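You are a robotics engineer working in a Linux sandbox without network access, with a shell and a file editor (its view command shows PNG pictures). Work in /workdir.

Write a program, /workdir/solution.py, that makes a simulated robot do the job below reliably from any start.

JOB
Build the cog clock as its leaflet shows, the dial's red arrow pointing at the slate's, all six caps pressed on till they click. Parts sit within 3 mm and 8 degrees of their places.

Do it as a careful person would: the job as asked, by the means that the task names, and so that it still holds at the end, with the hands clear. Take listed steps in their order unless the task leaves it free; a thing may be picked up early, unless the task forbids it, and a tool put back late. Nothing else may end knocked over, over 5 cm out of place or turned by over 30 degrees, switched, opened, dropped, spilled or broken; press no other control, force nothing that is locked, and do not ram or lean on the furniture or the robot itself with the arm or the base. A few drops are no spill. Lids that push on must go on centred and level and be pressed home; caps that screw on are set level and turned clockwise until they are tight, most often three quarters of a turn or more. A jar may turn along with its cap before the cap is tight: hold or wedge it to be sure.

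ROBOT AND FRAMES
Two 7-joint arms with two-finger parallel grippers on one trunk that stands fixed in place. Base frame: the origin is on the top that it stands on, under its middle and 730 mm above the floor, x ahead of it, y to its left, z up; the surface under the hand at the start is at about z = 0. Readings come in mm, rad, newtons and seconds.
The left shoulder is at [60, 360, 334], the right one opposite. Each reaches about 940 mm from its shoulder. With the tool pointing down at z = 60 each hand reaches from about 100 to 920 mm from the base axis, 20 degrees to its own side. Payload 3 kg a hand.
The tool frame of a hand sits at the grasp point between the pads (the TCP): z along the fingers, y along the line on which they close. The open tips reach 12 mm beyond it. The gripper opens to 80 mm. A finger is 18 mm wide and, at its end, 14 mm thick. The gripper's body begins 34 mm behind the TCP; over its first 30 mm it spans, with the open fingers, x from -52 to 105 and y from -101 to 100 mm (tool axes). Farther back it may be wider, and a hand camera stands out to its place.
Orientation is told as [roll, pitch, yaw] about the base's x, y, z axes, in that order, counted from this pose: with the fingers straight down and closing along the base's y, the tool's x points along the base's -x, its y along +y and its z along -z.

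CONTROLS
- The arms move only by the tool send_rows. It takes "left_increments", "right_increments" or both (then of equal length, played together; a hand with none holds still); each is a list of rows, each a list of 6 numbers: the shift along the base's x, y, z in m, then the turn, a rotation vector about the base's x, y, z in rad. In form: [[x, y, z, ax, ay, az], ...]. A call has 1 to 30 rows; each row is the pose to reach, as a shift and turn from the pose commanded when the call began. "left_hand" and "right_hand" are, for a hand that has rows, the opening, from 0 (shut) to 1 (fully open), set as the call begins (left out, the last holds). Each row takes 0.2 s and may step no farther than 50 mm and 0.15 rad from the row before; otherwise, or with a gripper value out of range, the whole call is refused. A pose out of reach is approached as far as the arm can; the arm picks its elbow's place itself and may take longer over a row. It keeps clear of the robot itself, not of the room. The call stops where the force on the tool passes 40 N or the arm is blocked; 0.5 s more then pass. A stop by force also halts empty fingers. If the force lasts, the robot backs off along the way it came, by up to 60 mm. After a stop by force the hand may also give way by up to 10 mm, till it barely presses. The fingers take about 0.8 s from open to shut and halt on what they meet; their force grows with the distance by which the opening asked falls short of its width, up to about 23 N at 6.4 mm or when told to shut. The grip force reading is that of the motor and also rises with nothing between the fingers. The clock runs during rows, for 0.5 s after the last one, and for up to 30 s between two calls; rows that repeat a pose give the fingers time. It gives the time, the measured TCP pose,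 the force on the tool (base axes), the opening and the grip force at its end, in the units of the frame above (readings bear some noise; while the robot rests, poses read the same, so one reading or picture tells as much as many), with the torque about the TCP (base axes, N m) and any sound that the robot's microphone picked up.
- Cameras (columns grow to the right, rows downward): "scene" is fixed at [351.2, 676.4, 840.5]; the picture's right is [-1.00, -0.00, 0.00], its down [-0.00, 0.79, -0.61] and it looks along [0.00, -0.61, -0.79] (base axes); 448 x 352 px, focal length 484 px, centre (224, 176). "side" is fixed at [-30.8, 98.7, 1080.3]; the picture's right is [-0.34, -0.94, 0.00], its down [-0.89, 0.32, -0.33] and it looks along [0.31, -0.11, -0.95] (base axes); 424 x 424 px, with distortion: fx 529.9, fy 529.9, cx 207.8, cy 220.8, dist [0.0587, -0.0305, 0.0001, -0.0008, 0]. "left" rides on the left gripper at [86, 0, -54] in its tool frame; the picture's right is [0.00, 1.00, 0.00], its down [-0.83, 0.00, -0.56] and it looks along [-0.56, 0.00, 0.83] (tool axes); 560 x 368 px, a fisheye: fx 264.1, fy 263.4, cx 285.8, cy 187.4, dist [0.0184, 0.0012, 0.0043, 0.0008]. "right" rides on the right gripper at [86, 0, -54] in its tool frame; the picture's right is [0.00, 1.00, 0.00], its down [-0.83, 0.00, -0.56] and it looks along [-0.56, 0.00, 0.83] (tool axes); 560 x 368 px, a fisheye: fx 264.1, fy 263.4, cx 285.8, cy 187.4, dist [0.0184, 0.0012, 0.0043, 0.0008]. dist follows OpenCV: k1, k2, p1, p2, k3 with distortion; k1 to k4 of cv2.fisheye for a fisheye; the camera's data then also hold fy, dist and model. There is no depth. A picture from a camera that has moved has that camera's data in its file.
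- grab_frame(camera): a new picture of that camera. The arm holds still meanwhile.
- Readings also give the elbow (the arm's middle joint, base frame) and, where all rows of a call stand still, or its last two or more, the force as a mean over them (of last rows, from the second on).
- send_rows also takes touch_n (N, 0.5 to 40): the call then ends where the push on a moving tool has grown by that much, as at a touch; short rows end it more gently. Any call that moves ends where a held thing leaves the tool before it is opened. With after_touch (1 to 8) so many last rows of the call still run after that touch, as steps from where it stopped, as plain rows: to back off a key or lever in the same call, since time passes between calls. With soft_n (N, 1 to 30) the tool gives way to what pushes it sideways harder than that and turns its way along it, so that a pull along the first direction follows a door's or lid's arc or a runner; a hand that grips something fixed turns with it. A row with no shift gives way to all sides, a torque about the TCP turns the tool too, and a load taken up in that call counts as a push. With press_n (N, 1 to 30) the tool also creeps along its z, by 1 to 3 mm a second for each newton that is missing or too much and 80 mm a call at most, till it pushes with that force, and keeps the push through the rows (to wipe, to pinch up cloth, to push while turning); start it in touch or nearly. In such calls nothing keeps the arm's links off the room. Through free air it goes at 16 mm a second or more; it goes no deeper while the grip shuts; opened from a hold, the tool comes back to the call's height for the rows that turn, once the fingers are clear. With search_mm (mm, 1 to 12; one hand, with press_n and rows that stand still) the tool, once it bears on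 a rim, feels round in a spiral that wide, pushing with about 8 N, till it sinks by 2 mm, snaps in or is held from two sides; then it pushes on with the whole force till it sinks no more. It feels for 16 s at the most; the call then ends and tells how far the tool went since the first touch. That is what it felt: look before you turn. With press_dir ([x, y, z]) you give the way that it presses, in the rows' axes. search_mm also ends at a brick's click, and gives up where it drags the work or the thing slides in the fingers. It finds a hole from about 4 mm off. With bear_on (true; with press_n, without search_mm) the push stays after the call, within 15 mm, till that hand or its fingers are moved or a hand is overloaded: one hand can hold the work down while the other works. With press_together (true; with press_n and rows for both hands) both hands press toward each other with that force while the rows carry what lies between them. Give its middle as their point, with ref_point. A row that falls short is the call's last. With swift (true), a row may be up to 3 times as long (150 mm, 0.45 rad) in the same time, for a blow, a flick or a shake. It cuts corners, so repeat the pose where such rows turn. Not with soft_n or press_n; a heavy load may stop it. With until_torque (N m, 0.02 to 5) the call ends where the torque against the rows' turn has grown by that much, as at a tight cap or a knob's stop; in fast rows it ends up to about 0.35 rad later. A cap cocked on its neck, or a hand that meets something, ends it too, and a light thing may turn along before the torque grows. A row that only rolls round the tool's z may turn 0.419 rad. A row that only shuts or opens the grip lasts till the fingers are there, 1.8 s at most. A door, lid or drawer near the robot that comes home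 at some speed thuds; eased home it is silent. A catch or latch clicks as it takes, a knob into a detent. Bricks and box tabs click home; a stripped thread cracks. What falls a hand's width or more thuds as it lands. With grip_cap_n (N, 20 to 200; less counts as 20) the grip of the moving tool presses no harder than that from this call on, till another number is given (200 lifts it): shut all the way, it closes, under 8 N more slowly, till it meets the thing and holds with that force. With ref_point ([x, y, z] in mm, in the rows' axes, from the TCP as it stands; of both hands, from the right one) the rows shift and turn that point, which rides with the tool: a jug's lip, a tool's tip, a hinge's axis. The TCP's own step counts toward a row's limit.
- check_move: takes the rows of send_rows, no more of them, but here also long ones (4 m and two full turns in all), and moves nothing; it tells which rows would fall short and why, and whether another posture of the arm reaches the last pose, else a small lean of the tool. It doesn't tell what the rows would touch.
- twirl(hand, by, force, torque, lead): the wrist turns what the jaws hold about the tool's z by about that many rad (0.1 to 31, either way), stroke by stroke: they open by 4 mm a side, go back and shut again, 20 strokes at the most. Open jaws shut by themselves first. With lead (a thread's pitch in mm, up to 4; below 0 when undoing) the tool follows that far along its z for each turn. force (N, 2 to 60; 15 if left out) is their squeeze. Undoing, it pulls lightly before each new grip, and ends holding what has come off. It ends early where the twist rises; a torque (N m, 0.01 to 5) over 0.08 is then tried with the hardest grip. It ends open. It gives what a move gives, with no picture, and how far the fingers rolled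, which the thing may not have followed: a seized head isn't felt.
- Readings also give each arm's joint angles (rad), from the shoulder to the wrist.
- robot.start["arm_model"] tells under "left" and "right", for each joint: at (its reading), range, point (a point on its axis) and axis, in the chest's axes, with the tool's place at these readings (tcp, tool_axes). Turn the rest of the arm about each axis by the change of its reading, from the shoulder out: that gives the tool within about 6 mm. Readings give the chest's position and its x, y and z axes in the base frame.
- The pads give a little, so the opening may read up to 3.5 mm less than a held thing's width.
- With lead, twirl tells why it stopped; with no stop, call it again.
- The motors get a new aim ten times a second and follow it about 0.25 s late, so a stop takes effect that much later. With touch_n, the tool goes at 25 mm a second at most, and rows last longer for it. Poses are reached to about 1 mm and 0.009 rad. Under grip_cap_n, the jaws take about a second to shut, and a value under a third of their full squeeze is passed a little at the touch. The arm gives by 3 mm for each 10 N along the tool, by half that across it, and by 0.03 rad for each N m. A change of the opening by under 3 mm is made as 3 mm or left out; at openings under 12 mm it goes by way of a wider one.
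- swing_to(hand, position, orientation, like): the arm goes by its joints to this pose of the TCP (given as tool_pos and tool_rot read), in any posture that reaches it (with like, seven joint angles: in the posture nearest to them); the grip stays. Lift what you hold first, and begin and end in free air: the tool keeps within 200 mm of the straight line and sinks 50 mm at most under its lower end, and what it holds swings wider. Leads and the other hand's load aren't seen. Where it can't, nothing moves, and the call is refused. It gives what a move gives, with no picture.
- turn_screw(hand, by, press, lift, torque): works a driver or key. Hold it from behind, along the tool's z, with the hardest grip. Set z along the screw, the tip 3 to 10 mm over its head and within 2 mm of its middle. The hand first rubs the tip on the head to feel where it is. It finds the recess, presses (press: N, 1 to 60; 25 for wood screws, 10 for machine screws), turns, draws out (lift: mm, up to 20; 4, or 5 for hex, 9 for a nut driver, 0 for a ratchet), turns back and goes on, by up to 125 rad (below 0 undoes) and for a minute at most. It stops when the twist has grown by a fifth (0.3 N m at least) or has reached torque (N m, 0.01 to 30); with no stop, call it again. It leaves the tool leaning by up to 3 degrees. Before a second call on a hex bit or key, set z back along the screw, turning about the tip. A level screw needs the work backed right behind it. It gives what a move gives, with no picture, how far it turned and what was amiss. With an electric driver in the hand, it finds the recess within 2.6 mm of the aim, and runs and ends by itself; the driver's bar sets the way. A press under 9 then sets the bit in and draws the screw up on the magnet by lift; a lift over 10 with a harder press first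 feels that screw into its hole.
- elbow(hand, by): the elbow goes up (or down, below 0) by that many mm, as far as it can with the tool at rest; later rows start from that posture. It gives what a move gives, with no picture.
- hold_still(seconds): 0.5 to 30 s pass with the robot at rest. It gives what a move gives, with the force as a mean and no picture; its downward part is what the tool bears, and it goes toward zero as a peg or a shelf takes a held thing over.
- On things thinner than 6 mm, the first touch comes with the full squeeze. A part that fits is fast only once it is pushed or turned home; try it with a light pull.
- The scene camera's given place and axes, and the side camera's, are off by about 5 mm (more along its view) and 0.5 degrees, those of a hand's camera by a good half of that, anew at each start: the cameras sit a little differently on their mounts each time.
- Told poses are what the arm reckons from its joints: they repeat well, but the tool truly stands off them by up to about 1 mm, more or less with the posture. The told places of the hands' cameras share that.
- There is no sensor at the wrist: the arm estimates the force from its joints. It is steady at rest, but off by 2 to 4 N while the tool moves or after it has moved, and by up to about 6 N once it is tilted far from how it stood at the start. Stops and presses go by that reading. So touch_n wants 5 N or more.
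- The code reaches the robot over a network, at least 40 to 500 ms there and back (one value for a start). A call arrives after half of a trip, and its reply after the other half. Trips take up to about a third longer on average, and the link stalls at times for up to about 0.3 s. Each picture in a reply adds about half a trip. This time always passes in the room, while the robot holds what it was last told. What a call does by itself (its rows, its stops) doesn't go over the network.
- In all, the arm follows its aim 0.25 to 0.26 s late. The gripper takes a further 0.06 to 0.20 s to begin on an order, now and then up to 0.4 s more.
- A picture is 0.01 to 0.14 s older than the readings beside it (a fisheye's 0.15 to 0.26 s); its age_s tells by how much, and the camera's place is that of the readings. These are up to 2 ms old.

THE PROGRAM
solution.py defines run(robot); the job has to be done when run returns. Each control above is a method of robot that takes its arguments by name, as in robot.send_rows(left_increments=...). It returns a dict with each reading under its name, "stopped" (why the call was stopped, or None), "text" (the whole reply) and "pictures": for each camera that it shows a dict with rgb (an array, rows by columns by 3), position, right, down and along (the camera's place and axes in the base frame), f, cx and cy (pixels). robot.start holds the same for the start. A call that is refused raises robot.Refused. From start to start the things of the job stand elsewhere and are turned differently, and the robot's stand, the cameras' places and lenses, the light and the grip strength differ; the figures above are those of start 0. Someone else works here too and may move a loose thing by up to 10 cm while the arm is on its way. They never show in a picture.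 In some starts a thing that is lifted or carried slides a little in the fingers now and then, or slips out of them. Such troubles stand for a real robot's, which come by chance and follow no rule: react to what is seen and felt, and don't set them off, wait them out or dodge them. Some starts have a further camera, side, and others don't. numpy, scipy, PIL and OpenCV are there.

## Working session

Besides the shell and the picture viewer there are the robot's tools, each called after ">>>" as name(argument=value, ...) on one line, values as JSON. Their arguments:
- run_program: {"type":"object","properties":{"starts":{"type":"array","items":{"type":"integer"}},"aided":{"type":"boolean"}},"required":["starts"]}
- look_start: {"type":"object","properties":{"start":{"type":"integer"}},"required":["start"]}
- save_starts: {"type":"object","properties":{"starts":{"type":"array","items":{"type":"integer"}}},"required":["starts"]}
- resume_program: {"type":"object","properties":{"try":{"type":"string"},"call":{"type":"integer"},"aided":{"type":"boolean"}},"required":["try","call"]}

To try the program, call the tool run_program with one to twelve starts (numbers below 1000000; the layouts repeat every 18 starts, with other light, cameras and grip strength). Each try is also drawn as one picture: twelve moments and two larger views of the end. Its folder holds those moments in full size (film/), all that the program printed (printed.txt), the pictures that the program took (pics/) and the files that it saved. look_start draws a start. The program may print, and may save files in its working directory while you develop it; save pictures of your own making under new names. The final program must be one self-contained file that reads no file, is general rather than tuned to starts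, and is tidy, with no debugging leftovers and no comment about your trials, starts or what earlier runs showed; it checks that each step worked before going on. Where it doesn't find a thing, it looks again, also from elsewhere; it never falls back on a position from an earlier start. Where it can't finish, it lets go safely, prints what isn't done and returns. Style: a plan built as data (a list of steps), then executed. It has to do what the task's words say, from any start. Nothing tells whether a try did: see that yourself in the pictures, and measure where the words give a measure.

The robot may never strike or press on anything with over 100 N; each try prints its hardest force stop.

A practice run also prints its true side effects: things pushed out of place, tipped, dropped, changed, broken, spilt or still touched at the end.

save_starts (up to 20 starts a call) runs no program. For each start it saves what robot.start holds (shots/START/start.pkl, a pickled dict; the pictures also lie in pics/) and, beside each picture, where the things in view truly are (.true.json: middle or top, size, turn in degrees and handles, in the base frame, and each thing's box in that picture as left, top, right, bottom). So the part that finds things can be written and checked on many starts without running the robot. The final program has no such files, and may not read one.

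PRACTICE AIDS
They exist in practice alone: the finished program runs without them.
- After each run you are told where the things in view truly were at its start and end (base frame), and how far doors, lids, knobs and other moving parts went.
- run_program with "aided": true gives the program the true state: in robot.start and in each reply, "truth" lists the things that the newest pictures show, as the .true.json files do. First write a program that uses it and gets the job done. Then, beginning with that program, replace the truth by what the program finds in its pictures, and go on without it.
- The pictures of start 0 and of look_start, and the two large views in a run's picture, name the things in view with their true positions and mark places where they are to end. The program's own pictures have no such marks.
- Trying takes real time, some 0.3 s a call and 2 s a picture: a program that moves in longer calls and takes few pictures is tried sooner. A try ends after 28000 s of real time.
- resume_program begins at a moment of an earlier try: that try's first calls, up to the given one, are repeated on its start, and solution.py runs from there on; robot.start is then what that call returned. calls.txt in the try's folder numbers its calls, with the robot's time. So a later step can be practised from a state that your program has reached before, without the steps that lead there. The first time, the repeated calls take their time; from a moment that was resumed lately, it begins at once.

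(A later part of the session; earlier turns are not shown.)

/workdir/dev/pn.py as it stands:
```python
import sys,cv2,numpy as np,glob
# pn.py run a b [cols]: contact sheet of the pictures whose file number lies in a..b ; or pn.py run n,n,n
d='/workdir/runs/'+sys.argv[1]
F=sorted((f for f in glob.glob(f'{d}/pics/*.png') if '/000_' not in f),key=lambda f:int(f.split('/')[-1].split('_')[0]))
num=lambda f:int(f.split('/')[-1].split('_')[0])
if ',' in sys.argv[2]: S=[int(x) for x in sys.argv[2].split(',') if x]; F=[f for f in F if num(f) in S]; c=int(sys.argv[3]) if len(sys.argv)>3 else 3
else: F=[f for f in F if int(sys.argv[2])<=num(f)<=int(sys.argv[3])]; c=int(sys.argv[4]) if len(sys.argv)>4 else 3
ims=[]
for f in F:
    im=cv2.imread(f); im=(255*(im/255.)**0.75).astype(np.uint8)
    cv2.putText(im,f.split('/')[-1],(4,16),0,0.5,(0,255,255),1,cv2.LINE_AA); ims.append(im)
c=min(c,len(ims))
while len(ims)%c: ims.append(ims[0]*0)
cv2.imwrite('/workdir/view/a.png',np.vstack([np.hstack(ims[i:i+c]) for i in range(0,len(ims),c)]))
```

View /workdir/view/a.png

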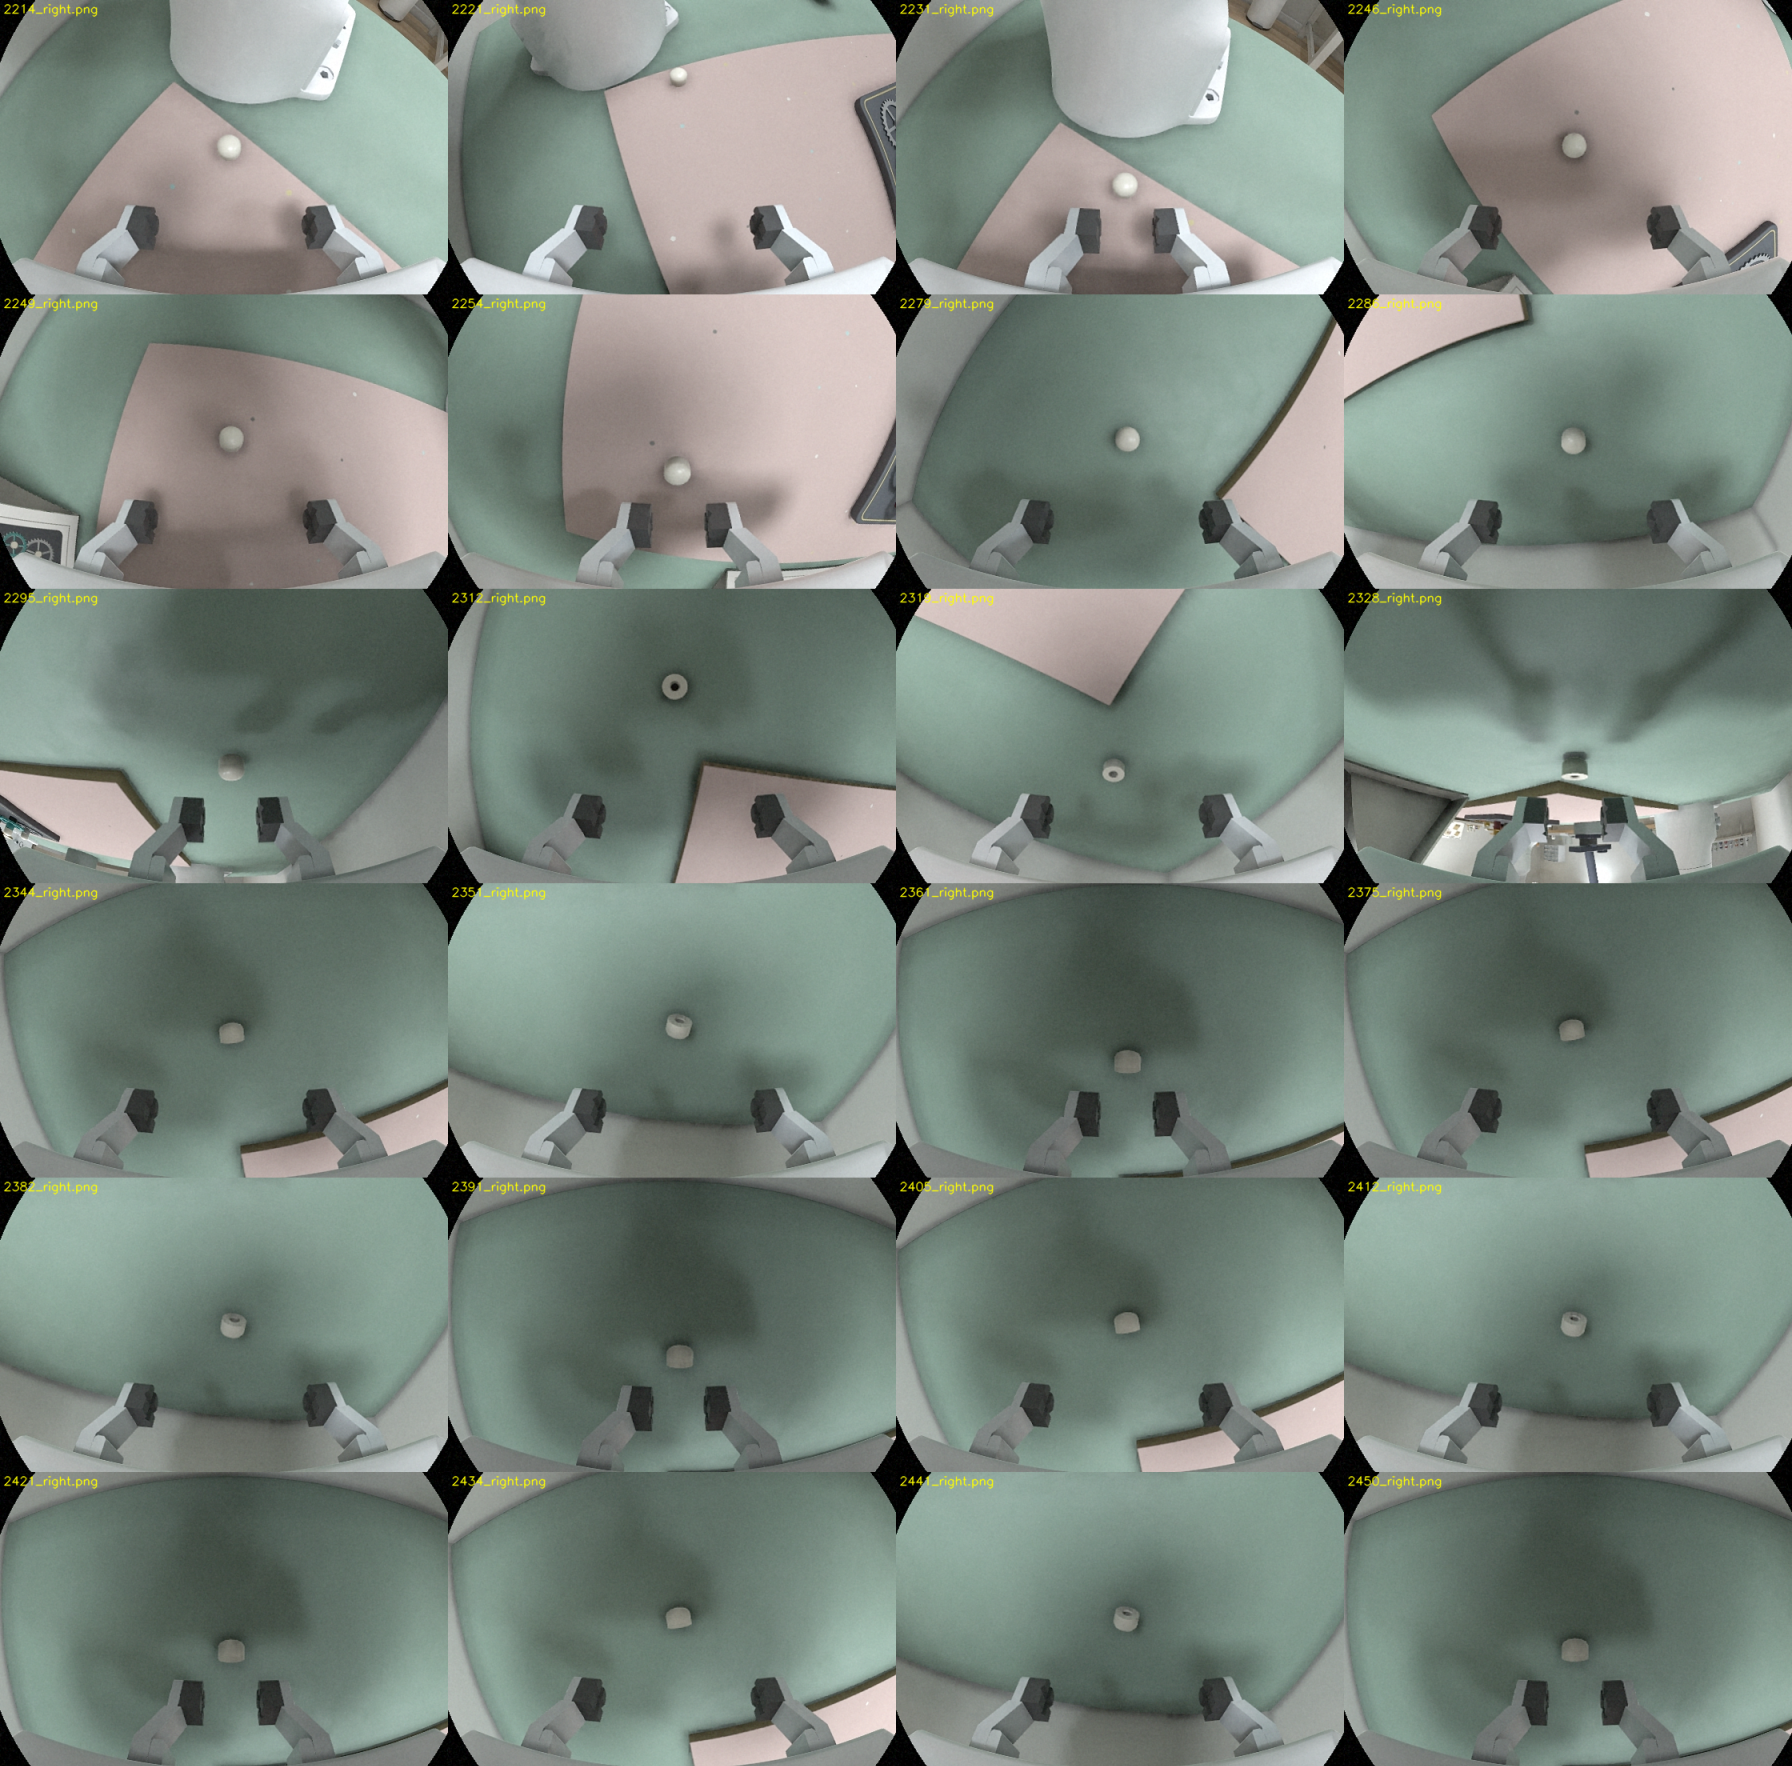

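```bash
cd /workdir; cat dev/src/65_grasps.py dev/src/60_room.py
```

```text
# ---------------------------------------------------------------- ways to hold a part

OFFSETS = (0, -13, 13, -26, 26)
LEANS = (-34, -30, -22, -12, 0, 15, 30, 40, 46, 50, 53, 56)
PITCH_RANGE = (-33, 52)
TOPPLING, FLATTEST = 68, 78
UNSTEADY = 1000


@cache
def hub_places(kind, pitch, sideways):
    """Places between the pads for the middle of the hub, at this pitch of the tool to its axis, as (cost, place)."""
    line = np.linspace(-kind.core, kind.core, 41) @ tool_rot(0, pitch)
    places = []
    for x, z in product((-8, -6, -3, 0, 3, 6, 8) if sideways else (0,), np.arange(-3.5, 23, 1.5 if sideways else 1)):
        points = line + [x, 0, z]
        covered = (np.abs(points[:, 0]) < 8.5) & (np.abs(points[:, 2] - 3) < 9)
        length = covered.mean() * kind.height
        if length > 3.5:
            cost = 2 * max(0, 7 - length) + 0.5 * abs(x) + 0.2 * np.linalg.norm(line[covered].mean(axis=0))
            places.append((cost, np.array([x, 0, z])))
    return sorted(places, key=lambda entry: entry[0])


def approaches(part, pitches, aligned, spacing=15):
    """Spins about the part's axis, and pitches to it, for fingers that close across the hub about level.

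    The given pitches count from the part's axis if aligned, else from the vertical.
    """
    down = part.pose.rot.T @ -Z
    for spin in bearing(down) + np.arange(0, 360, spacing):
        x, y, z = turn(Z, -spin) @ down
        if abs(y) < 0.52:
            yield from ((spin, round(pitch + (not aligned) * np.degrees(np.arctan2(-x, -z))), pitch) for pitch in pitches)


def holds(room, part, spin, pitch, sideways):
    """Tool poses with the hub between the pads that are clear of the ground and of the part's brim, as (cost, pose)."""
    kind, rot = part.kind, part.pose.rot @ tool_rot(spin, pitch)
    places = hub_places(kind, pitch, sideways)
    poses = [looking(part.middle, rot, place) for _, place in places]
    fingers = np.array(finger_boxes(2 * kind.hub) + finger_boxes(OPENING))
    for (cost, _), pose, floor in zip(places, poses, room.depth_gaps(poses, part)):
        if floor > 1 and boxes_gaps(fingers, (pose.inv @ part.pose) @ kind.brim).min(initial=9) > 1.2:
            yield cost + max(0, 2.4 - floor), pose


def steady_holds(room, part, spacing):
    """For each turn of the tool: the holds from which the part can be put down steadily, as nearly upright as may be."""
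    for spin, pitch, lean in approaches(part, LEANS, False, spacing):
        choices = [(cost + 0.05 * abs(lean) + set_downs(part.carried(pose.inv))[0][0], pose)
                   for cost, pose in holds(room, part, spin, pitch, sideways=True)]
        yield [choice for choice in choices if choice[0] < UNSTEADY]


def pinches(room, part, spacing):
    """For each turn of the tool: poses from which the fingers shut on a small part anyhow, swinging it round as they may."""
    places = list(product((0, -3, 3, -6, 6), [0], (6, 8.5, 11)))
    for yaw, lean in product(range(0, 360, spacing), LEANS):
        poses = [looking(part.middle, tool_rot(yaw, lean), place) for place in places]
        cost = 0.05 * abs(lean) + 0.3 * abs(wrap(angle(poses[0].rot[:, 1], part.pose.axis), 90))
        floors = room.depth_gaps(poses, part)
        yield [(cost + 2 * abs(x) + 0.5 * z, pose) for (x, _, z), pose, floor in zip(places, poses, floors) if floor > 1]


def rim_holds(room, part, spacing):
    """For each turn of the tool: holds across the rim of an overturned wheel, best leaning far enough to right it."""
    for yaw, (cost, lean) in product(range(0, 360, spacing), [(0, -34), (5, -30), (100, 0)]):
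        poses = [looking(part.pose @ (DISC / 2 * Z), tool_rot(yaw, lean), (0, 0, z)) for z in np.arange(3, 10)]
        floors = room.floor_gaps(poses, hand_points(80))
        yield [(cost + i, pose) for i, (pose, floor) in enumerate(zip(poses, floors)) if floor > 1]


def topples(pose, part):
    """Whether a finger at this pose, sweeping the part along, would meet it so high that it falls over."""
    return np.ptp(part.hull[:, 2]) > 18 and (pose @ hand_points(0))[:, 2].min() > part.hull[:, 2].min() + 9


def strokes(room, part):
    """Level strokes with the side of the shut fingers that push a small part to where it has more room, as (cost, start, end)."""
    for yaw, side, length in product(range(0, 360, 15), (1, -1), (20, 60)):
        ahead = side * tool_rot(yaw)[:, 1]
        gain = room.space_at(part.middle + length * ahead) - room.space_at(part.middle)
        if gain > 3 and room.can_slide(part, length * ahead):
            behind = part.middle + ahead * (np.min((part.hull - part.middle) @ ahead) - 16)
            for lean in (-30, -15, 0, 25, 45):
                start = looking(behind, tool_rot(yaw, lean), (-9 * np.sin(np.radians(2 * lean)), 0, 12))
                ends = [start, start.shifted((length + 2) * ahead)]
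                start, end = (pose.shifted(Z * (0.8 - room.floor_gaps(ends, hand_points(0)).min())) for pose in ends)
                overlap = part.hull[:, 2].max() - (start @ hand_points(0))[:, 2].min()
                if overlap > 1.8:
                    yield 0.1 * length + 0.05 * abs(lean) + max(0, 8 - overlap) - 2 * gain, start, end


def opening_for(part, pose):
    """How wide the fingers have to be to come down around a rim, or a hub that may lie askew or off their middle."""
    if part.overturned:
        return round(min(2 * part.kind.reach + 11, 80))
    held = part.carried(pose.inv)
    askew = abs(held.pose.axis[1])
    width = 2 * part.kind.hub * np.sqrt(max(0, 1 - askew ** 2)) + part.kind.height * askew + 2 * abs(held.middle[1])
    return round(np.clip(width + 11, OPENING, 80))


def way_in(pose, back=30):
    return [pose.shifted(-distance * pose.axis) for distance in np.linspace(back, 0, 4)]


def grounded(load, pitch):
    """The tool at this pitch, with its load's middle over the origin, as low as it goes on level ground."""
    tool = looking(np.zeros(3), tool_rot(0, pitch), load.middle)
    return tool.shifted(Z * max(-(tool @ load.hull)[:, 2].min(), 1.5 - (tool @ hand_points(OPENING))[:, 2].min()))


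def set_downs(load):
    """Ways to put a load down on level ground at the origin, as (cost, tool pose), the best first: upright, if it can be.

    An overturned wheel is stood on its rim, leaning so that it topples onto its foot.
    """
    kind, ways = load.kind, []
    pitch = np.degrees(np.arctan2(load.pose.axis[0], -load.pose.axis[2]))
    if kind in DISCS and 100 < pitch < 155:
        ways.append((0, grounded(load, min(pitch - TOPPLING, FLATTEST))))
    tipping = np.degrees(np.arctan2(kind.hub, kind.height / 2))
    for rest, cost in (0, 0), (90, 60), (-90, 60), (180, 0 if kind.family == "spacer" else 120):
        lying, wanted = abs(rest) == 90, wrap(pitch + rest)
        lean, tool = abs(wanted - np.clip(wanted, *PITCH_RANGE)), grounded(load, np.clip(wanted, *PITCH_RANGE))
        fall = (tool @ load.middle)[2] - (kind.hub if lying else kind.height / 2)
        steady = lean < 0.65 * (90 - tipping if lying else tipping) and fall < 5
        ways.append((cost + 0.4 * lean + 3 * fall + UNSTEADY * (not steady), tool))
    return sorted(ways, key=lambda way: way[0])
# ---------------------------------------------------------------- keeping clear

ALOFT = 160.0
OPENING = 27
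SLACK = 0.02
GATES = {side: Pose([410, 200 * sign, 230], TOOL_DOWN) for side, sign in SIDES.items()}
PARKED = {side: Pose([340, 390 * sign, 430], TOOL_DOWN) for side, sign in SIDES.items()}


def hand_boxes(opening, berth=0.0):
    """The fingers and the body of the hand, the body widened by the berth."""
    return np.array(finger_boxes(opening) + [(low - berth * (X + Y), high + berth * (X + Y)) for low, high in BODY_BOXES])


def boxes_gaps(boxes, points):
    """How far each point lies outside all of the boxes."""
    beyond = np.maximum(boxes[:, 0] - points[:, None], points[:, None] - boxes[:, 1])
    return (np.linalg.norm(np.maximum(beyond, 0), axis=-1) + np.minimum(beyond.max(axis=-1), 0)).min(axis=1)


def box_points(boxes, spacing):
    """Points along the edges of boxes."""
    points = []
    for low, high in boxes:
        lattice = np.array(list(product(*(np.linspace(a, b, int((b - a) / spacing) + 2) for a, b in zip(low, high)))))
        points.append(lattice[((lattice == low) | (lattice == high)).sum(axis=1) >= 2])
    return np.vstack(points)


@cache
def hand_points(opening):
    return box_points(hand_boxes(opening), 45)


def placed(poses, points):
    """The points as each of the poses carries them."""
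    return np.einsum("nij,kj->nki", [pose.rot for pose in poses], points) + np.array([pose.pos for pose in poses])[:, None]


def solids_gap(solids, points):
    return np.min([solid.distance(pose.inv @ points) for solid, pose in solids], axis=0)


def outline_points(pose, half):
    corners = np.c_[half * [[1, 1], [-1, 1], [-1, -1], [1, -1]], [0] * 4]
    sides = zip(corners, np.roll(corners, 1, axis=0))
    return pose @ np.vstack([np.linspace(a, b, int(np.linalg.norm(b - a) / 6)) for a, b in sides])


class Room:
    """What a hand has to keep clear of: the ground, walls and leaflet, and things as points with margins."""

    def __init__(self, scene, aim=None, ignored=None):
        self.ground, self.pins_near = scene.ground, scene.pins_near
        face = np.array([-np.sin(np.radians(LEAFLET_LEAN)), 0, np.cos(np.radians(LEAFLET_LEAN))])
        low, high = scene.leaflet_span
        leaflet = Solid([face, Z, -Y, Y], [6 * face, LEAFLET_TOP * Z, (low - 10) * Y, (high + 10) * Y])
        walls = [Solid([Y], [scene.table_low[1] * Y]), Solid([-X], [scene.table_high[0] * X])]
        self.solids = [(leaflet, scene.leaflet)] + [(wall, scene.board) for wall in walls]
        pins = np.vstack([np.linspace([x, y, 0], [x, y, height], height // 4) for x, y, height in PINS.values()])
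        clouds = [(outline_points(scene.board, scene.board_half + 1), 0), (outline_points(scene.slate, SLATE_HALF + 1), 0),
                  (scene.slate @ (pins - 2.5 * Z), 2.5), *((part.hull, 0) for part in scene.built),
                  *((thing.hull, 0 if thing is aim else 1.5) for thing in scene.loose if thing is not ignored)]
        self.points = np.vstack([points for points, _ in clouds])
        self.margins = np.concatenate([[margin] * len(points) for points, margin in clouds])

    def floor_gaps(self, poses, points):
        """For each pose: how far the points that it carries stay above the ground."""
        points = placed(poses, points)
        return (points[..., 2] - self.ground(points, 1.5)).min(axis=1)

    def depth_gaps(self, poses, part):
        """For each pose: how far the hand stays above the ground and, if the part is on a pin, above the hub under it."""
        lowest = placed(poses, hand_points(OPENING))[..., 2].min(axis=1)
        under = part.hull[:, 2].min() + 1.5 if self.pins_near(part.middle, part.kind.hub) else 0
        return np.minimum(self.floor_gaps(poses, hand_points(OPENING)), lowest - under)

    def wall_gaps(self, poses, balls):
        """For each pose: how far the hand and the arm's balls stay from the walls and the leaflet; fingers may come nearer."""
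        hand = (solids_gap(self.solids, placed(poses, hand_points(80))) + 12 * (hand_points(80)[:, 2] > -30)).min(axis=1)
        return np.minimum(hand, (solids_gap(self.solids, balls) - Linkage.RADII).min(axis=1))

    def arm_gap(self, arm, pose):
        """How far the arm stays from the board and the things, with its hand at the pose."""
        balls = arm.linkage.balls(arm.linkage.solve([pose])[0])[0]
        return np.min(np.minimum(cdist(balls, self.points).min(axis=1), balls[:, 2] - BOARD_TOP) - Linkage.RADII)

    def thing_gap(self, pose, boxes, frame=Pose(), limit=25.0):
        """How far boxes, given in a frame on the tool, stay from the things."""
        points = (pose @ frame).inv @ self.points
        near = np.all((points > boxes[:, 0].min(axis=0) - limit) & (points < boxes[:, 1].max(axis=0) + limit), axis=1)
        return (boxes_gaps(boxes, points[near]) - self.margins[near]).min(initial=limit)

    def gap(self, poses, opening, load=None):
        """How far the hand, and the load in it, stay from the ground and the things in all of these poses."""
        boxes = hand_boxes(opening, 4)
        gaps = [self.floor_gaps(poses, hand_points(opening)).min()] + [self.thing_gap(pose, boxes) for pose in poses]
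        if load:
            box = np.array([[load.kind.hull.min(axis=0), load.kind.hull.max(axis=0)]])
            gaps += [self.floor_gaps(poses, load.hull[::5]).min()] + [self.thing_gap(pose, box, load.pose) for pose in poses]
        return min(gaps)

    def clear_way(self, poses, opening, margin, _arm=None):
        """The poses if the hand keeps the margin in all of them, else None."""
        return poses if all(self.gap([pose], opening) > margin for pose in reversed(poses)) else None

    def can_slide(self, part, shift):
        """Whether a small part can slide so far and come no nearer to a thing or an edge."""
        gaps = cdist(np.linspace(part.middle, part.middle + shift, 21)[:, :2], self.points[:, :2]).min(axis=1)
        return gaps.min() >= min(gaps[0] - 0.5, part.kind.hub + 6)

    def space_at(self, point):
        """A measure of how well a hand gets at a part there: by its distance from things and edges, and from what is tall."""
        near = level_distance(self.points, point).min()
        return min(near, 28) + 0.2 * min(solids_gap(ROBOT_BLOCKERS + self.solids, point), 150)

    def passable(self, arm, way):
        """Whether the hand and its load keep well clear of the ground and the things on this way."""
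        return self.gap([way[0], *in_steps(way[0], way, 12, 6)], round(arm.opening), arm.load) > 8


def body_gaps(arm, poses, postures):
    """For each pose: how much room the hand and the arm have to spare from the post, the pedestals and the other shoulder.

    Round each pedestal the robot keeps a berth of its own for the hand. The post is drawn too large, so a lack counts less there.
    """
    hand, balls = placed(poses, hand_points(OPENING)), arm.linkage.balls(postures)
    points, radii = np.hstack([hand, balls]), np.r_[[0] * hand.shape[1], Linkage.RADII]
    other = arm.linkage.points[0] * [1, -1, 1]
    shoulder = np.linalg.norm(np.maximum(np.abs(points - other) - 70 * Y, 0), axis=2) - 58 - radii - 14
    post = solids_gap(POST, points) - radii - 14
    kept = np.interp(hand[..., 2], (10, 45, 150, 200), (88, 101, 101, 90))
    berth = np.hypot(hand[..., 0] - 60, np.abs(hand[..., 1]) - 360) - kept
    return np.hstack([shoulder, np.maximum(post, 0.3 * post), berth, 2 * solids_gap(PEDESTALS, hand) - 14,
                      solids_gap(PEDESTALS, balls[:, 4:]) - Linkage.RADII[4:]]).min(axis=1)


def within_reach(arm, room, postures):
    """Whether the arm, passing these postures, keeps its elbow up and stays off its limits, the robot's body and the walls.

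    It may leave a tight place, but not go farther into it.
    """
    poses, slack, swivel = arm.linkage.poses(postures), arm.linkage.slack(postures), np.abs(postures[:, 2])
    body = body_gaps(arm, poses, postures)
    walls = room.wall_gaps(poses, arm.linkage.balls(postures)) if room else [np.inf]
    return (slack.min() >= np.clip(slack[0] - 0.003, 0, SLACK) and swivel.max() < max(0.9, swivel[0] + 0.2)
            and min(body) > min(5, body[0]) - 2 and min(walls) > min(6, walls[0]) - 2)


def strain(arm, room, poses):
    """For each pose: a cost that grows as the arm nears its limits, a straight wrist, the robot or the walls; infinite past them.

    Reaching round behind the post costs, too.
    """
    postures, slack = arm.linkage.solve(poses)
    body, walls = body_gaps(arm, poses, postures), room.wall_gaps(poses, arm.linkage.balls(postures))
    cost = (np.interp(slack, (0, 0.12, 0.28), (100, 19, 0)) + np.interp(postures[:, 5], (0.2, 0.45), (15, 0))
            + np.interp(body, (-8, 4, 20), (100, 16, 0)) + np.interp(postures[:, 0], (1.5, 1.7), (0, 100))
            + np.maximum(30 - walls, 0))
    return np.where((slack > SLACK) & (body > -8) & (walls > 8), cost, np.inf)


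def between(*postures):
    """The postures passed while the joints go evenly from one to the next."""
    return np.vstack([np.linspace(a, b, int(np.abs(b - a).max() / 0.1) + 2) for a, b in zip(postures, postures[1:])])


def crossings(arm, goal):
    """Ways to the goal as the joints would swing: directly, with both ends drawn away from the robot, and by the middle."""
    leave, enter = (pose.shifted(X * max(0, np.interp(pose.pos[1] * SIDES[arm.side], (130, 300), (300, 380)) - pose.pos[0]))
                    for pose in (arm.aim, goal))
    end, first, last, middle = arm.linkage.solve([goal, leave, enter, Pose([400, 100 * SIDES[arm.side], 220], TOOL_DOWN)])[0]
    first[6] = arm.posture[6] + wrap(first[6] - arm.posture[6], 2 * np.pi)
    middle[6] = (first[6] + last[6]) / 2
    routes = [(arm.aim, [arm.posture, end], goal), (leave, [first, last], enter), (leave, [first, middle, last], enter)]
    for start, via, finish in routes:
        yield [arm.aim, *in_steps(arm.aim, [start, *arm.linkage.poses(between(*via))[1:-1], finish, goal], 50, 10)]


def low_ways(arm, room, goal, then):
    """Free ways to the goal and on, each as low as it can be: up to some height, by a ramp or straight, across, and down."""
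    for across, (rise, slope) in product(crossings(arm, goal), ((15, 0.5), (15, 100), (0, 0.3))):
        run = np.cumsum([0] + [level_distance(a.pos, b.pos) for a, b in zip(across, across[1:])])
        line = np.linspace(arm.aim.pos[2], goal.pos[2], len(across))
        ceiling = np.minimum(line[0] + rise + slope * (run + 3), line[-1] + 15 + max(slope, 0.5) * (run[-1] - run + 3))
        for floor in [0] + [height for height in (50, 70, 90, 110, 130, 160, 200, 260) if height > line.min()]:
            way = [Pose([*pose.pos[:2], z], pose.rot) for pose, z in zip(across, np.minimum(np.maximum(line, floor), ceiling))]
            if room is None or room.passable(arm, way):
                if within_reach(arm, room, arm.linkage.track(arm.posture, in_steps(arm.aim, [*way, goal, *then], 40, 10))):
                    yield way
                    break


def ways_up(arm, room, pose, posture):
    """Free ways from the pose and posture up to where the arm can swing to its gate, each with the posture that it ends in.

    Last come those that leave it to the robot to get round its own post, unless the elbow could meet a wall meanwhile.
    """
    climb, roundabout = max(ALOFT - pose.pos[2], 0), []
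    tops = [pose.shifted(share * (GATES[arm.side].pos - pose.pos) * (X + Y) + climb * Z) for share in (0, 0.2, 0.4, 0.6, 0.8)]
    costs, gate = strain(arm, room, tops) + 2 * np.arange(len(tops)), arm.linkage.solve([GATES[arm.side]])[0][0]
    for i, rise in product(np.argsort(costs), (15, 45, ALOFT, 0)):
        start, corner = (pose.shifted(min(height, rise, climb) * Z) for height in (15, ALOFT))
        way = [start, *in_steps(start, [corner, tops[i]], 40, 10)]
        if np.isfinite(costs[i]) and (i or rise == 15):
            postures = arm.linkage.track(posture, way)
            if within_reach(arm, room, postures) and room.passable(arm, way):
                if within_reach(arm, room, between(postures[-1], gate)):
                    yield way, postures[-1]
                else:
                    roundabout.append((way, postures[-1]))
    if solids_gap(room.solids, arm.linkage.points[1]) > Linkage.ELBOW_REACH:
        yield from roundabout
```

```bash
cd /workdir; python dev/pn.py 066_start1485 1730 2205 6; python - <<'EOF'
import cv2
im=cv2.imread('/workdir/view/a.png'); cv2.imwrite('/workdir/view/a.png',cv2.resize(im,None,fx=0.58,fy=0.58,interpolation=cv2.INTER_AREA))
EOF
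```

```text
(no output)
```

View /workdir/view/a.png

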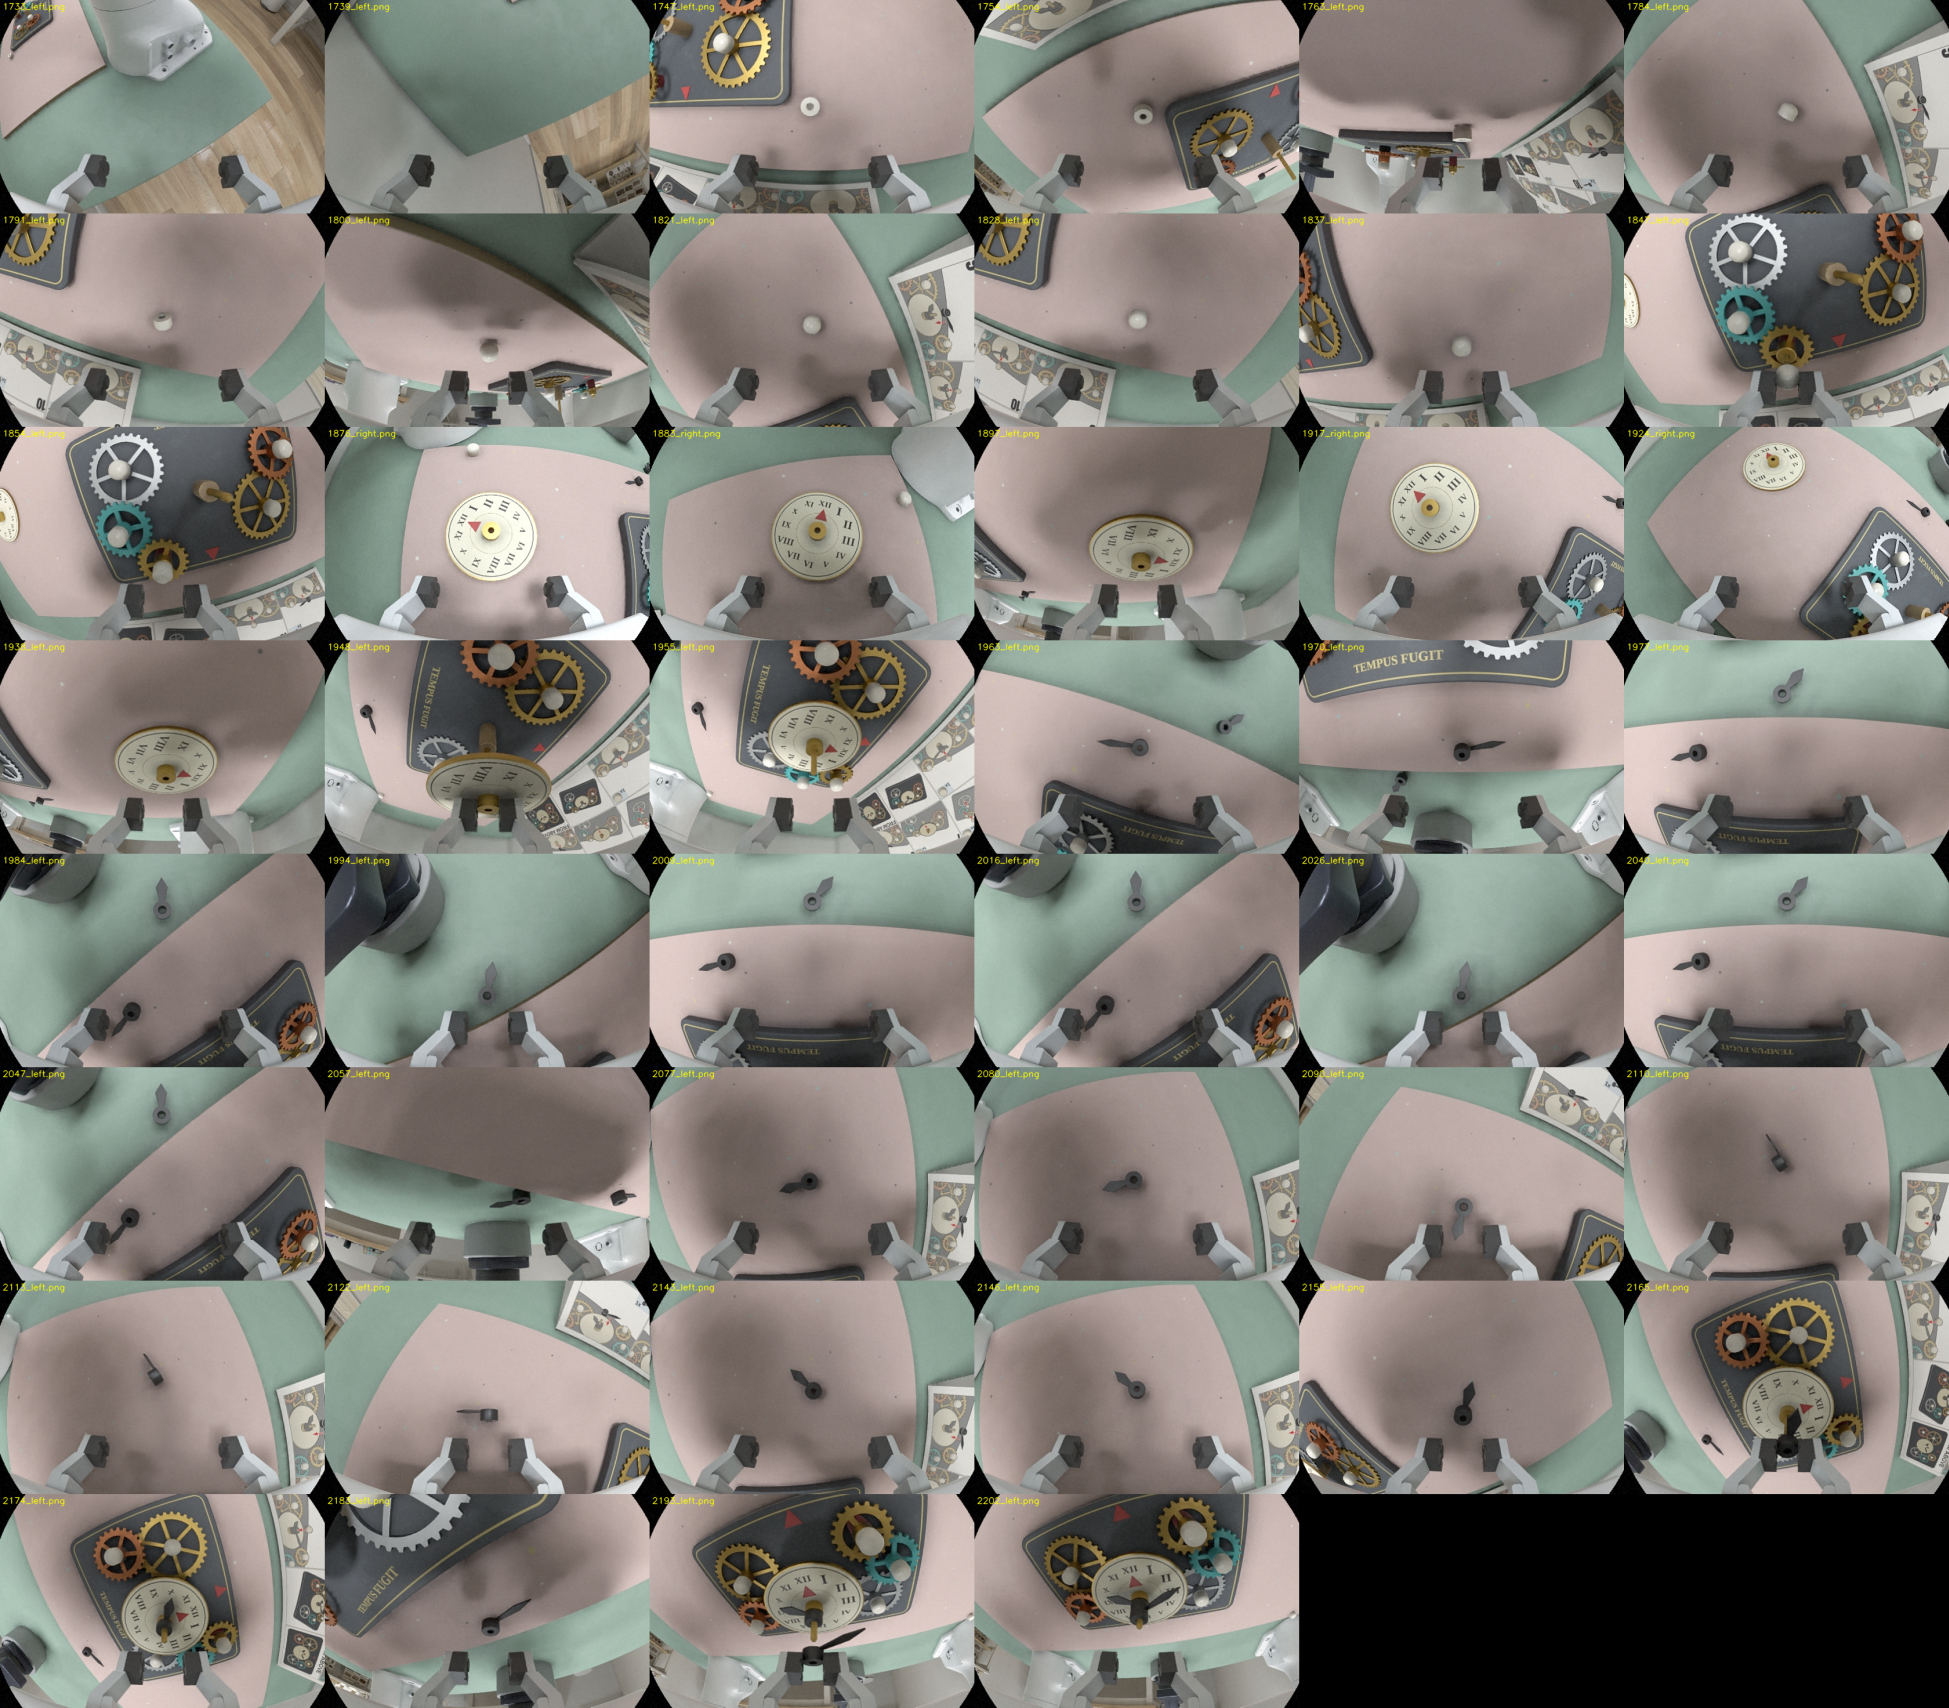

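```bash
cd /workdir; sed -n '/^class Arm/,$p' dev/src/40_linkage.py; cat dev/x_tip.py; cat dev/recs.py; cat runs/066_start1485/pics/2361_right.json | head -40 | tr -d ' \n'
```

```text
class Arm:
    """One arm with its hand and camera.

    The aim is the pose last commanded, the load is in the tool's frame, and the retreat is the way out of a tight place.
    """

    def __init__(self, robot, side):
        self.robot, self.side, start = robot, side, robot.start
        self.linkage = Linkage(start["arm_model"][side], Pose(start["chest position"], np.transpose(start["chest axes"])))
        self.load, self.retreat, self.sounds = None, [], ""
        self.mount, self.board_tint = None, np.zeros(2, np.float32)
        self.note(start)

    def note(self, reply):
        lean = Rotation.from_euler("xyz", reply[self.side + "_tool_rot"]).as_matrix()
        self.aim = self.pose = Pose(reply[self.side + "_tool_pos"], lean @ TOOL_DOWN)
        self.posture, self.opening = np.array(reply[self.side + "_joint angles"]), reply[self.side + "_gripper_width"]
        self.sounds += reply.get("text", "").partition("heard")[2].partition("\n")[0]
        if self.load and self.opening < SHUT:
            part, self.load = self.load.carried(self.pose), None
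            raise Slip(part)

    def rows(self, poses):
        rows, before = [], np.zeros(3)
        for pose in poses:
            spin = rotvec(pose.rot @ self.aim.rot.T)
            before = min(spin, spin - 2 * np.pi * unit(spin), key=lambda choice: np.linalg.norm(choice - before))
            rows.append(np.r_[(pose.pos - self.aim.pos) / 1000, before].tolist())
        return {self.side + "_increments": rows}

    def reaches(self, poses):
        """The robot's own word on whether the arm can pass through the poses."""
        picks = np.unique(np.linspace(0, len(poses) - 1, 30).round().astype(int))
        try:
            return "fall short" not in self.robot.check_move(**self.rows([poses[i] for i in picks]))["text"]
        except self.robot.Refused:
            return False

    def send(self, poses, **options):
        """Sends one call of rows. Tells whether the hand got to the last pose."""
        try:
            reply = self.robot.send_rows(**self.rows(poses), **options)
        except self.robot.Refused as refusal:
            raise Trouble(f"a move of the {self.side} arm was refused: {refusal}") from None
        self.note(reply)
        if not reply["stopped"] and self.pose.near(poses[-1], 2.5, 1.5):
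            self.aim = poses[-1].toward(self.pose, 0.5)
        return not reply["stopped"] and self.pose.near(poses[-1], 6, 3)

    def move(self, poses, stride=40.0, **options):
        """Moves through the poses. Tells whether the way was free."""
        for _ in range(20):
            steps = in_steps(self.aim, poses, stride, 7.5) + poses[-1:]
            if not self.send(steps[:30], **options):
                return False
            if not (poses := steps[30:]):
                return True
        return False

    def follow(self, *ways, stride=40.0):
        for way in ways:
            if not all(self.aim.near(pose, 1, 0.5) for pose in way) and not self.move(way, stride):
                raise Trouble(f"the {self.side} arm was stopped on its way")

    def settle(self, pose):
        """Goes to the pose, and makes up for what the joints fall short by."""
        self.move([pose], stride=10)
        for _ in range(2):
            if level_distance(self.pose.pos, pose.pos) > 0.25:
                self.aim = self.pose
                self.send([pose] * 2)

    def sink(self, height, force, stride):
        """Lowers the hand to the height, or till it meets the force. Returns how far above that height it ends."""
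        self.move([Pose([*self.aim.pos[:2], height], self.aim.rot)], stride, touch_n=force)
        return self.pose.pos[2] - height

    def bear_down(self, force):
        """Pushes down with the force and keeps the push up, so that what snaps in also goes all the way home.

        Past the most that the robot meters, the hand is sent a little deeper instead.
        """
        if force <= 30:
            self.send([self.aim] * 10, press_n=force, press_dir=[0, 0, -1])
        else:
            self.send([self.aim.shifted(-0.9 * Z)] * 10)

    def lift(self, height):
        """Raises the hand to the height, or as near to it as the joints go freely."""
        way = in_steps(self.aim, [Pose([*self.aim.pos[:2], height], self.aim.rot)], 3, 90)
        if free := list(compress(way, np.cumprod(self.linkage.slack(self.linkage.track(self.posture, way)[1:]) > 0.01))):
            self.move(free[-1:], stride=12)

    def swing_to(self, pose, like=None, tries=1):
        """Goes by the joints, through free air, to the pose: elbow up, or like a given posture. Tells whether the robot would.

        Its search for a way round its own body does not succeed every time.
        """
        lean = Rotation.from_matrix(pose.rot @ TOOL_DOWN).as_euler("xyz")
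        like = self.linkage.solve([pose])[0][0] if like is None else like
        order = dict(hand=self.side, position=pose.pos.tolist(), orientation=lean.tolist(), like=like.tolist())
        for _ in range(tries):
            with suppress(self.robot.Refused):
                reply = self.robot.swing_to(**order)
                self.note(reply)
                if reply["stopped"]:
                    raise Trouble(f"the {self.side} arm was stopped on its way")
                return True
        return False

    def grip(self, opening):
        self.send([self.aim] * 3, **{self.side + "_hand": opening / 80})

    def let_go(self, opening):
        self.load = None
        self.grip(opening)

    def look(self):
        picture = self.robot.grab_frame(camera=self.side)["pictures"][self.side]
        self.mount = self.mount or find_mount(picture, self.opening)
        view = View(picture, self.opening, self.mount)
        view.tint -= self.board_tint
        return view




PLAN[:] = [PLAN[2], PLAN[4], PLAN[9 - 9], PLAN[9], *PLAN[14:]]
Sound = Builder
class Builder(Sound):
    seats = {}
    def seat(s, arm, step):
        s.seats[step] = s.seats.get(step, 0) + 1; s.aims = 0
        return super().seat(arm, step)
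    def take_aim(s, arm, step, knocked):
        end = super().take_aim(arm, step, knocked); s.aims += 1
        off = {1: 2.8, 2: -2.8}.get(s.seats[step], 0) if s.aims == 1 else {1: 1.6}.get(s.seats[step], 0) if s.aims == 2 else 0
        log("  OFF", off)
        return end.shifted(unit(end.rot[:, 0] * (X + Y)) * off)
import sys,os; os.environ['OMP_NUM_THREADS']=os.environ['OPENBLAS_NUM_THREADS']='1'; sys.path.insert(0,'/workdir/dev')
import pickle,glob,numpy as np,lib,data
from lib import *
cv2.setNumThreads(1)
def files(d): return sorted((f[:-4] for f in glob.glob(f'{d}/pics/*.png') if '/000_' not in f),key=lambda f:int(f.split('/')[-1].split('_')[0]))
def load(d):
    R=pickle.load(open(d+'/rec.pkl','rb')); F=files(d)
    for r in R:
        r['file']=F[r['pic']-1] if r['pic']<=len(F) else None
        r['slate']=Pose(*r['slate']); r['seated']=[Part(KINDS[k],Pose(*p)) for k,p in r['seated']]
        r['load']=r['load'] and Part(KINDS[r['load'][0]],Pose(*r['load'][1])); r['step']=Step(*r['step']); r['dir']=d
        for k in('end','at'):
            if k in r: r[k]=Pose(*r[k])
    return R
def view(r):
    p=data.pic(r['file']); v=View(p,r['opening'],Pose(r['mount'],CAMERA_MOUNT.rot)); v.tint-=r['tint']; v.rgb=p['rgb']; return v
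class B(Builder):
    def __init__(s,r):
        s.scene=Scene.__new__(Scene); s.scene.slate=r['slate']; s.scene.seated=r['seated']; s.scene.loose=[]; s.scene.board=Pose([340,0,12]); s.scene.board_half=np.array([165.,370])
    def debug_slate(s,v,f): s.sf=f
    def debug_load(s,a,v,f,g): s.firm,s.slid=f,g
class A:
    def __init__(s,r): s.load=r['load']
{"position":[462.5,-495.1,134.2],"right":[-0.9991,0.0422,-0.0012],"down":[0.0421,0.9962,0.0771],"along":[0.0045,0.077,-0.997],"f":264.1,"cx":285.8,"cy":187.4,"fy":263.4,"dist":[0.0184,0.0012,0.0043,0.0008],"model":"fisheye","age_s":0.197}
```

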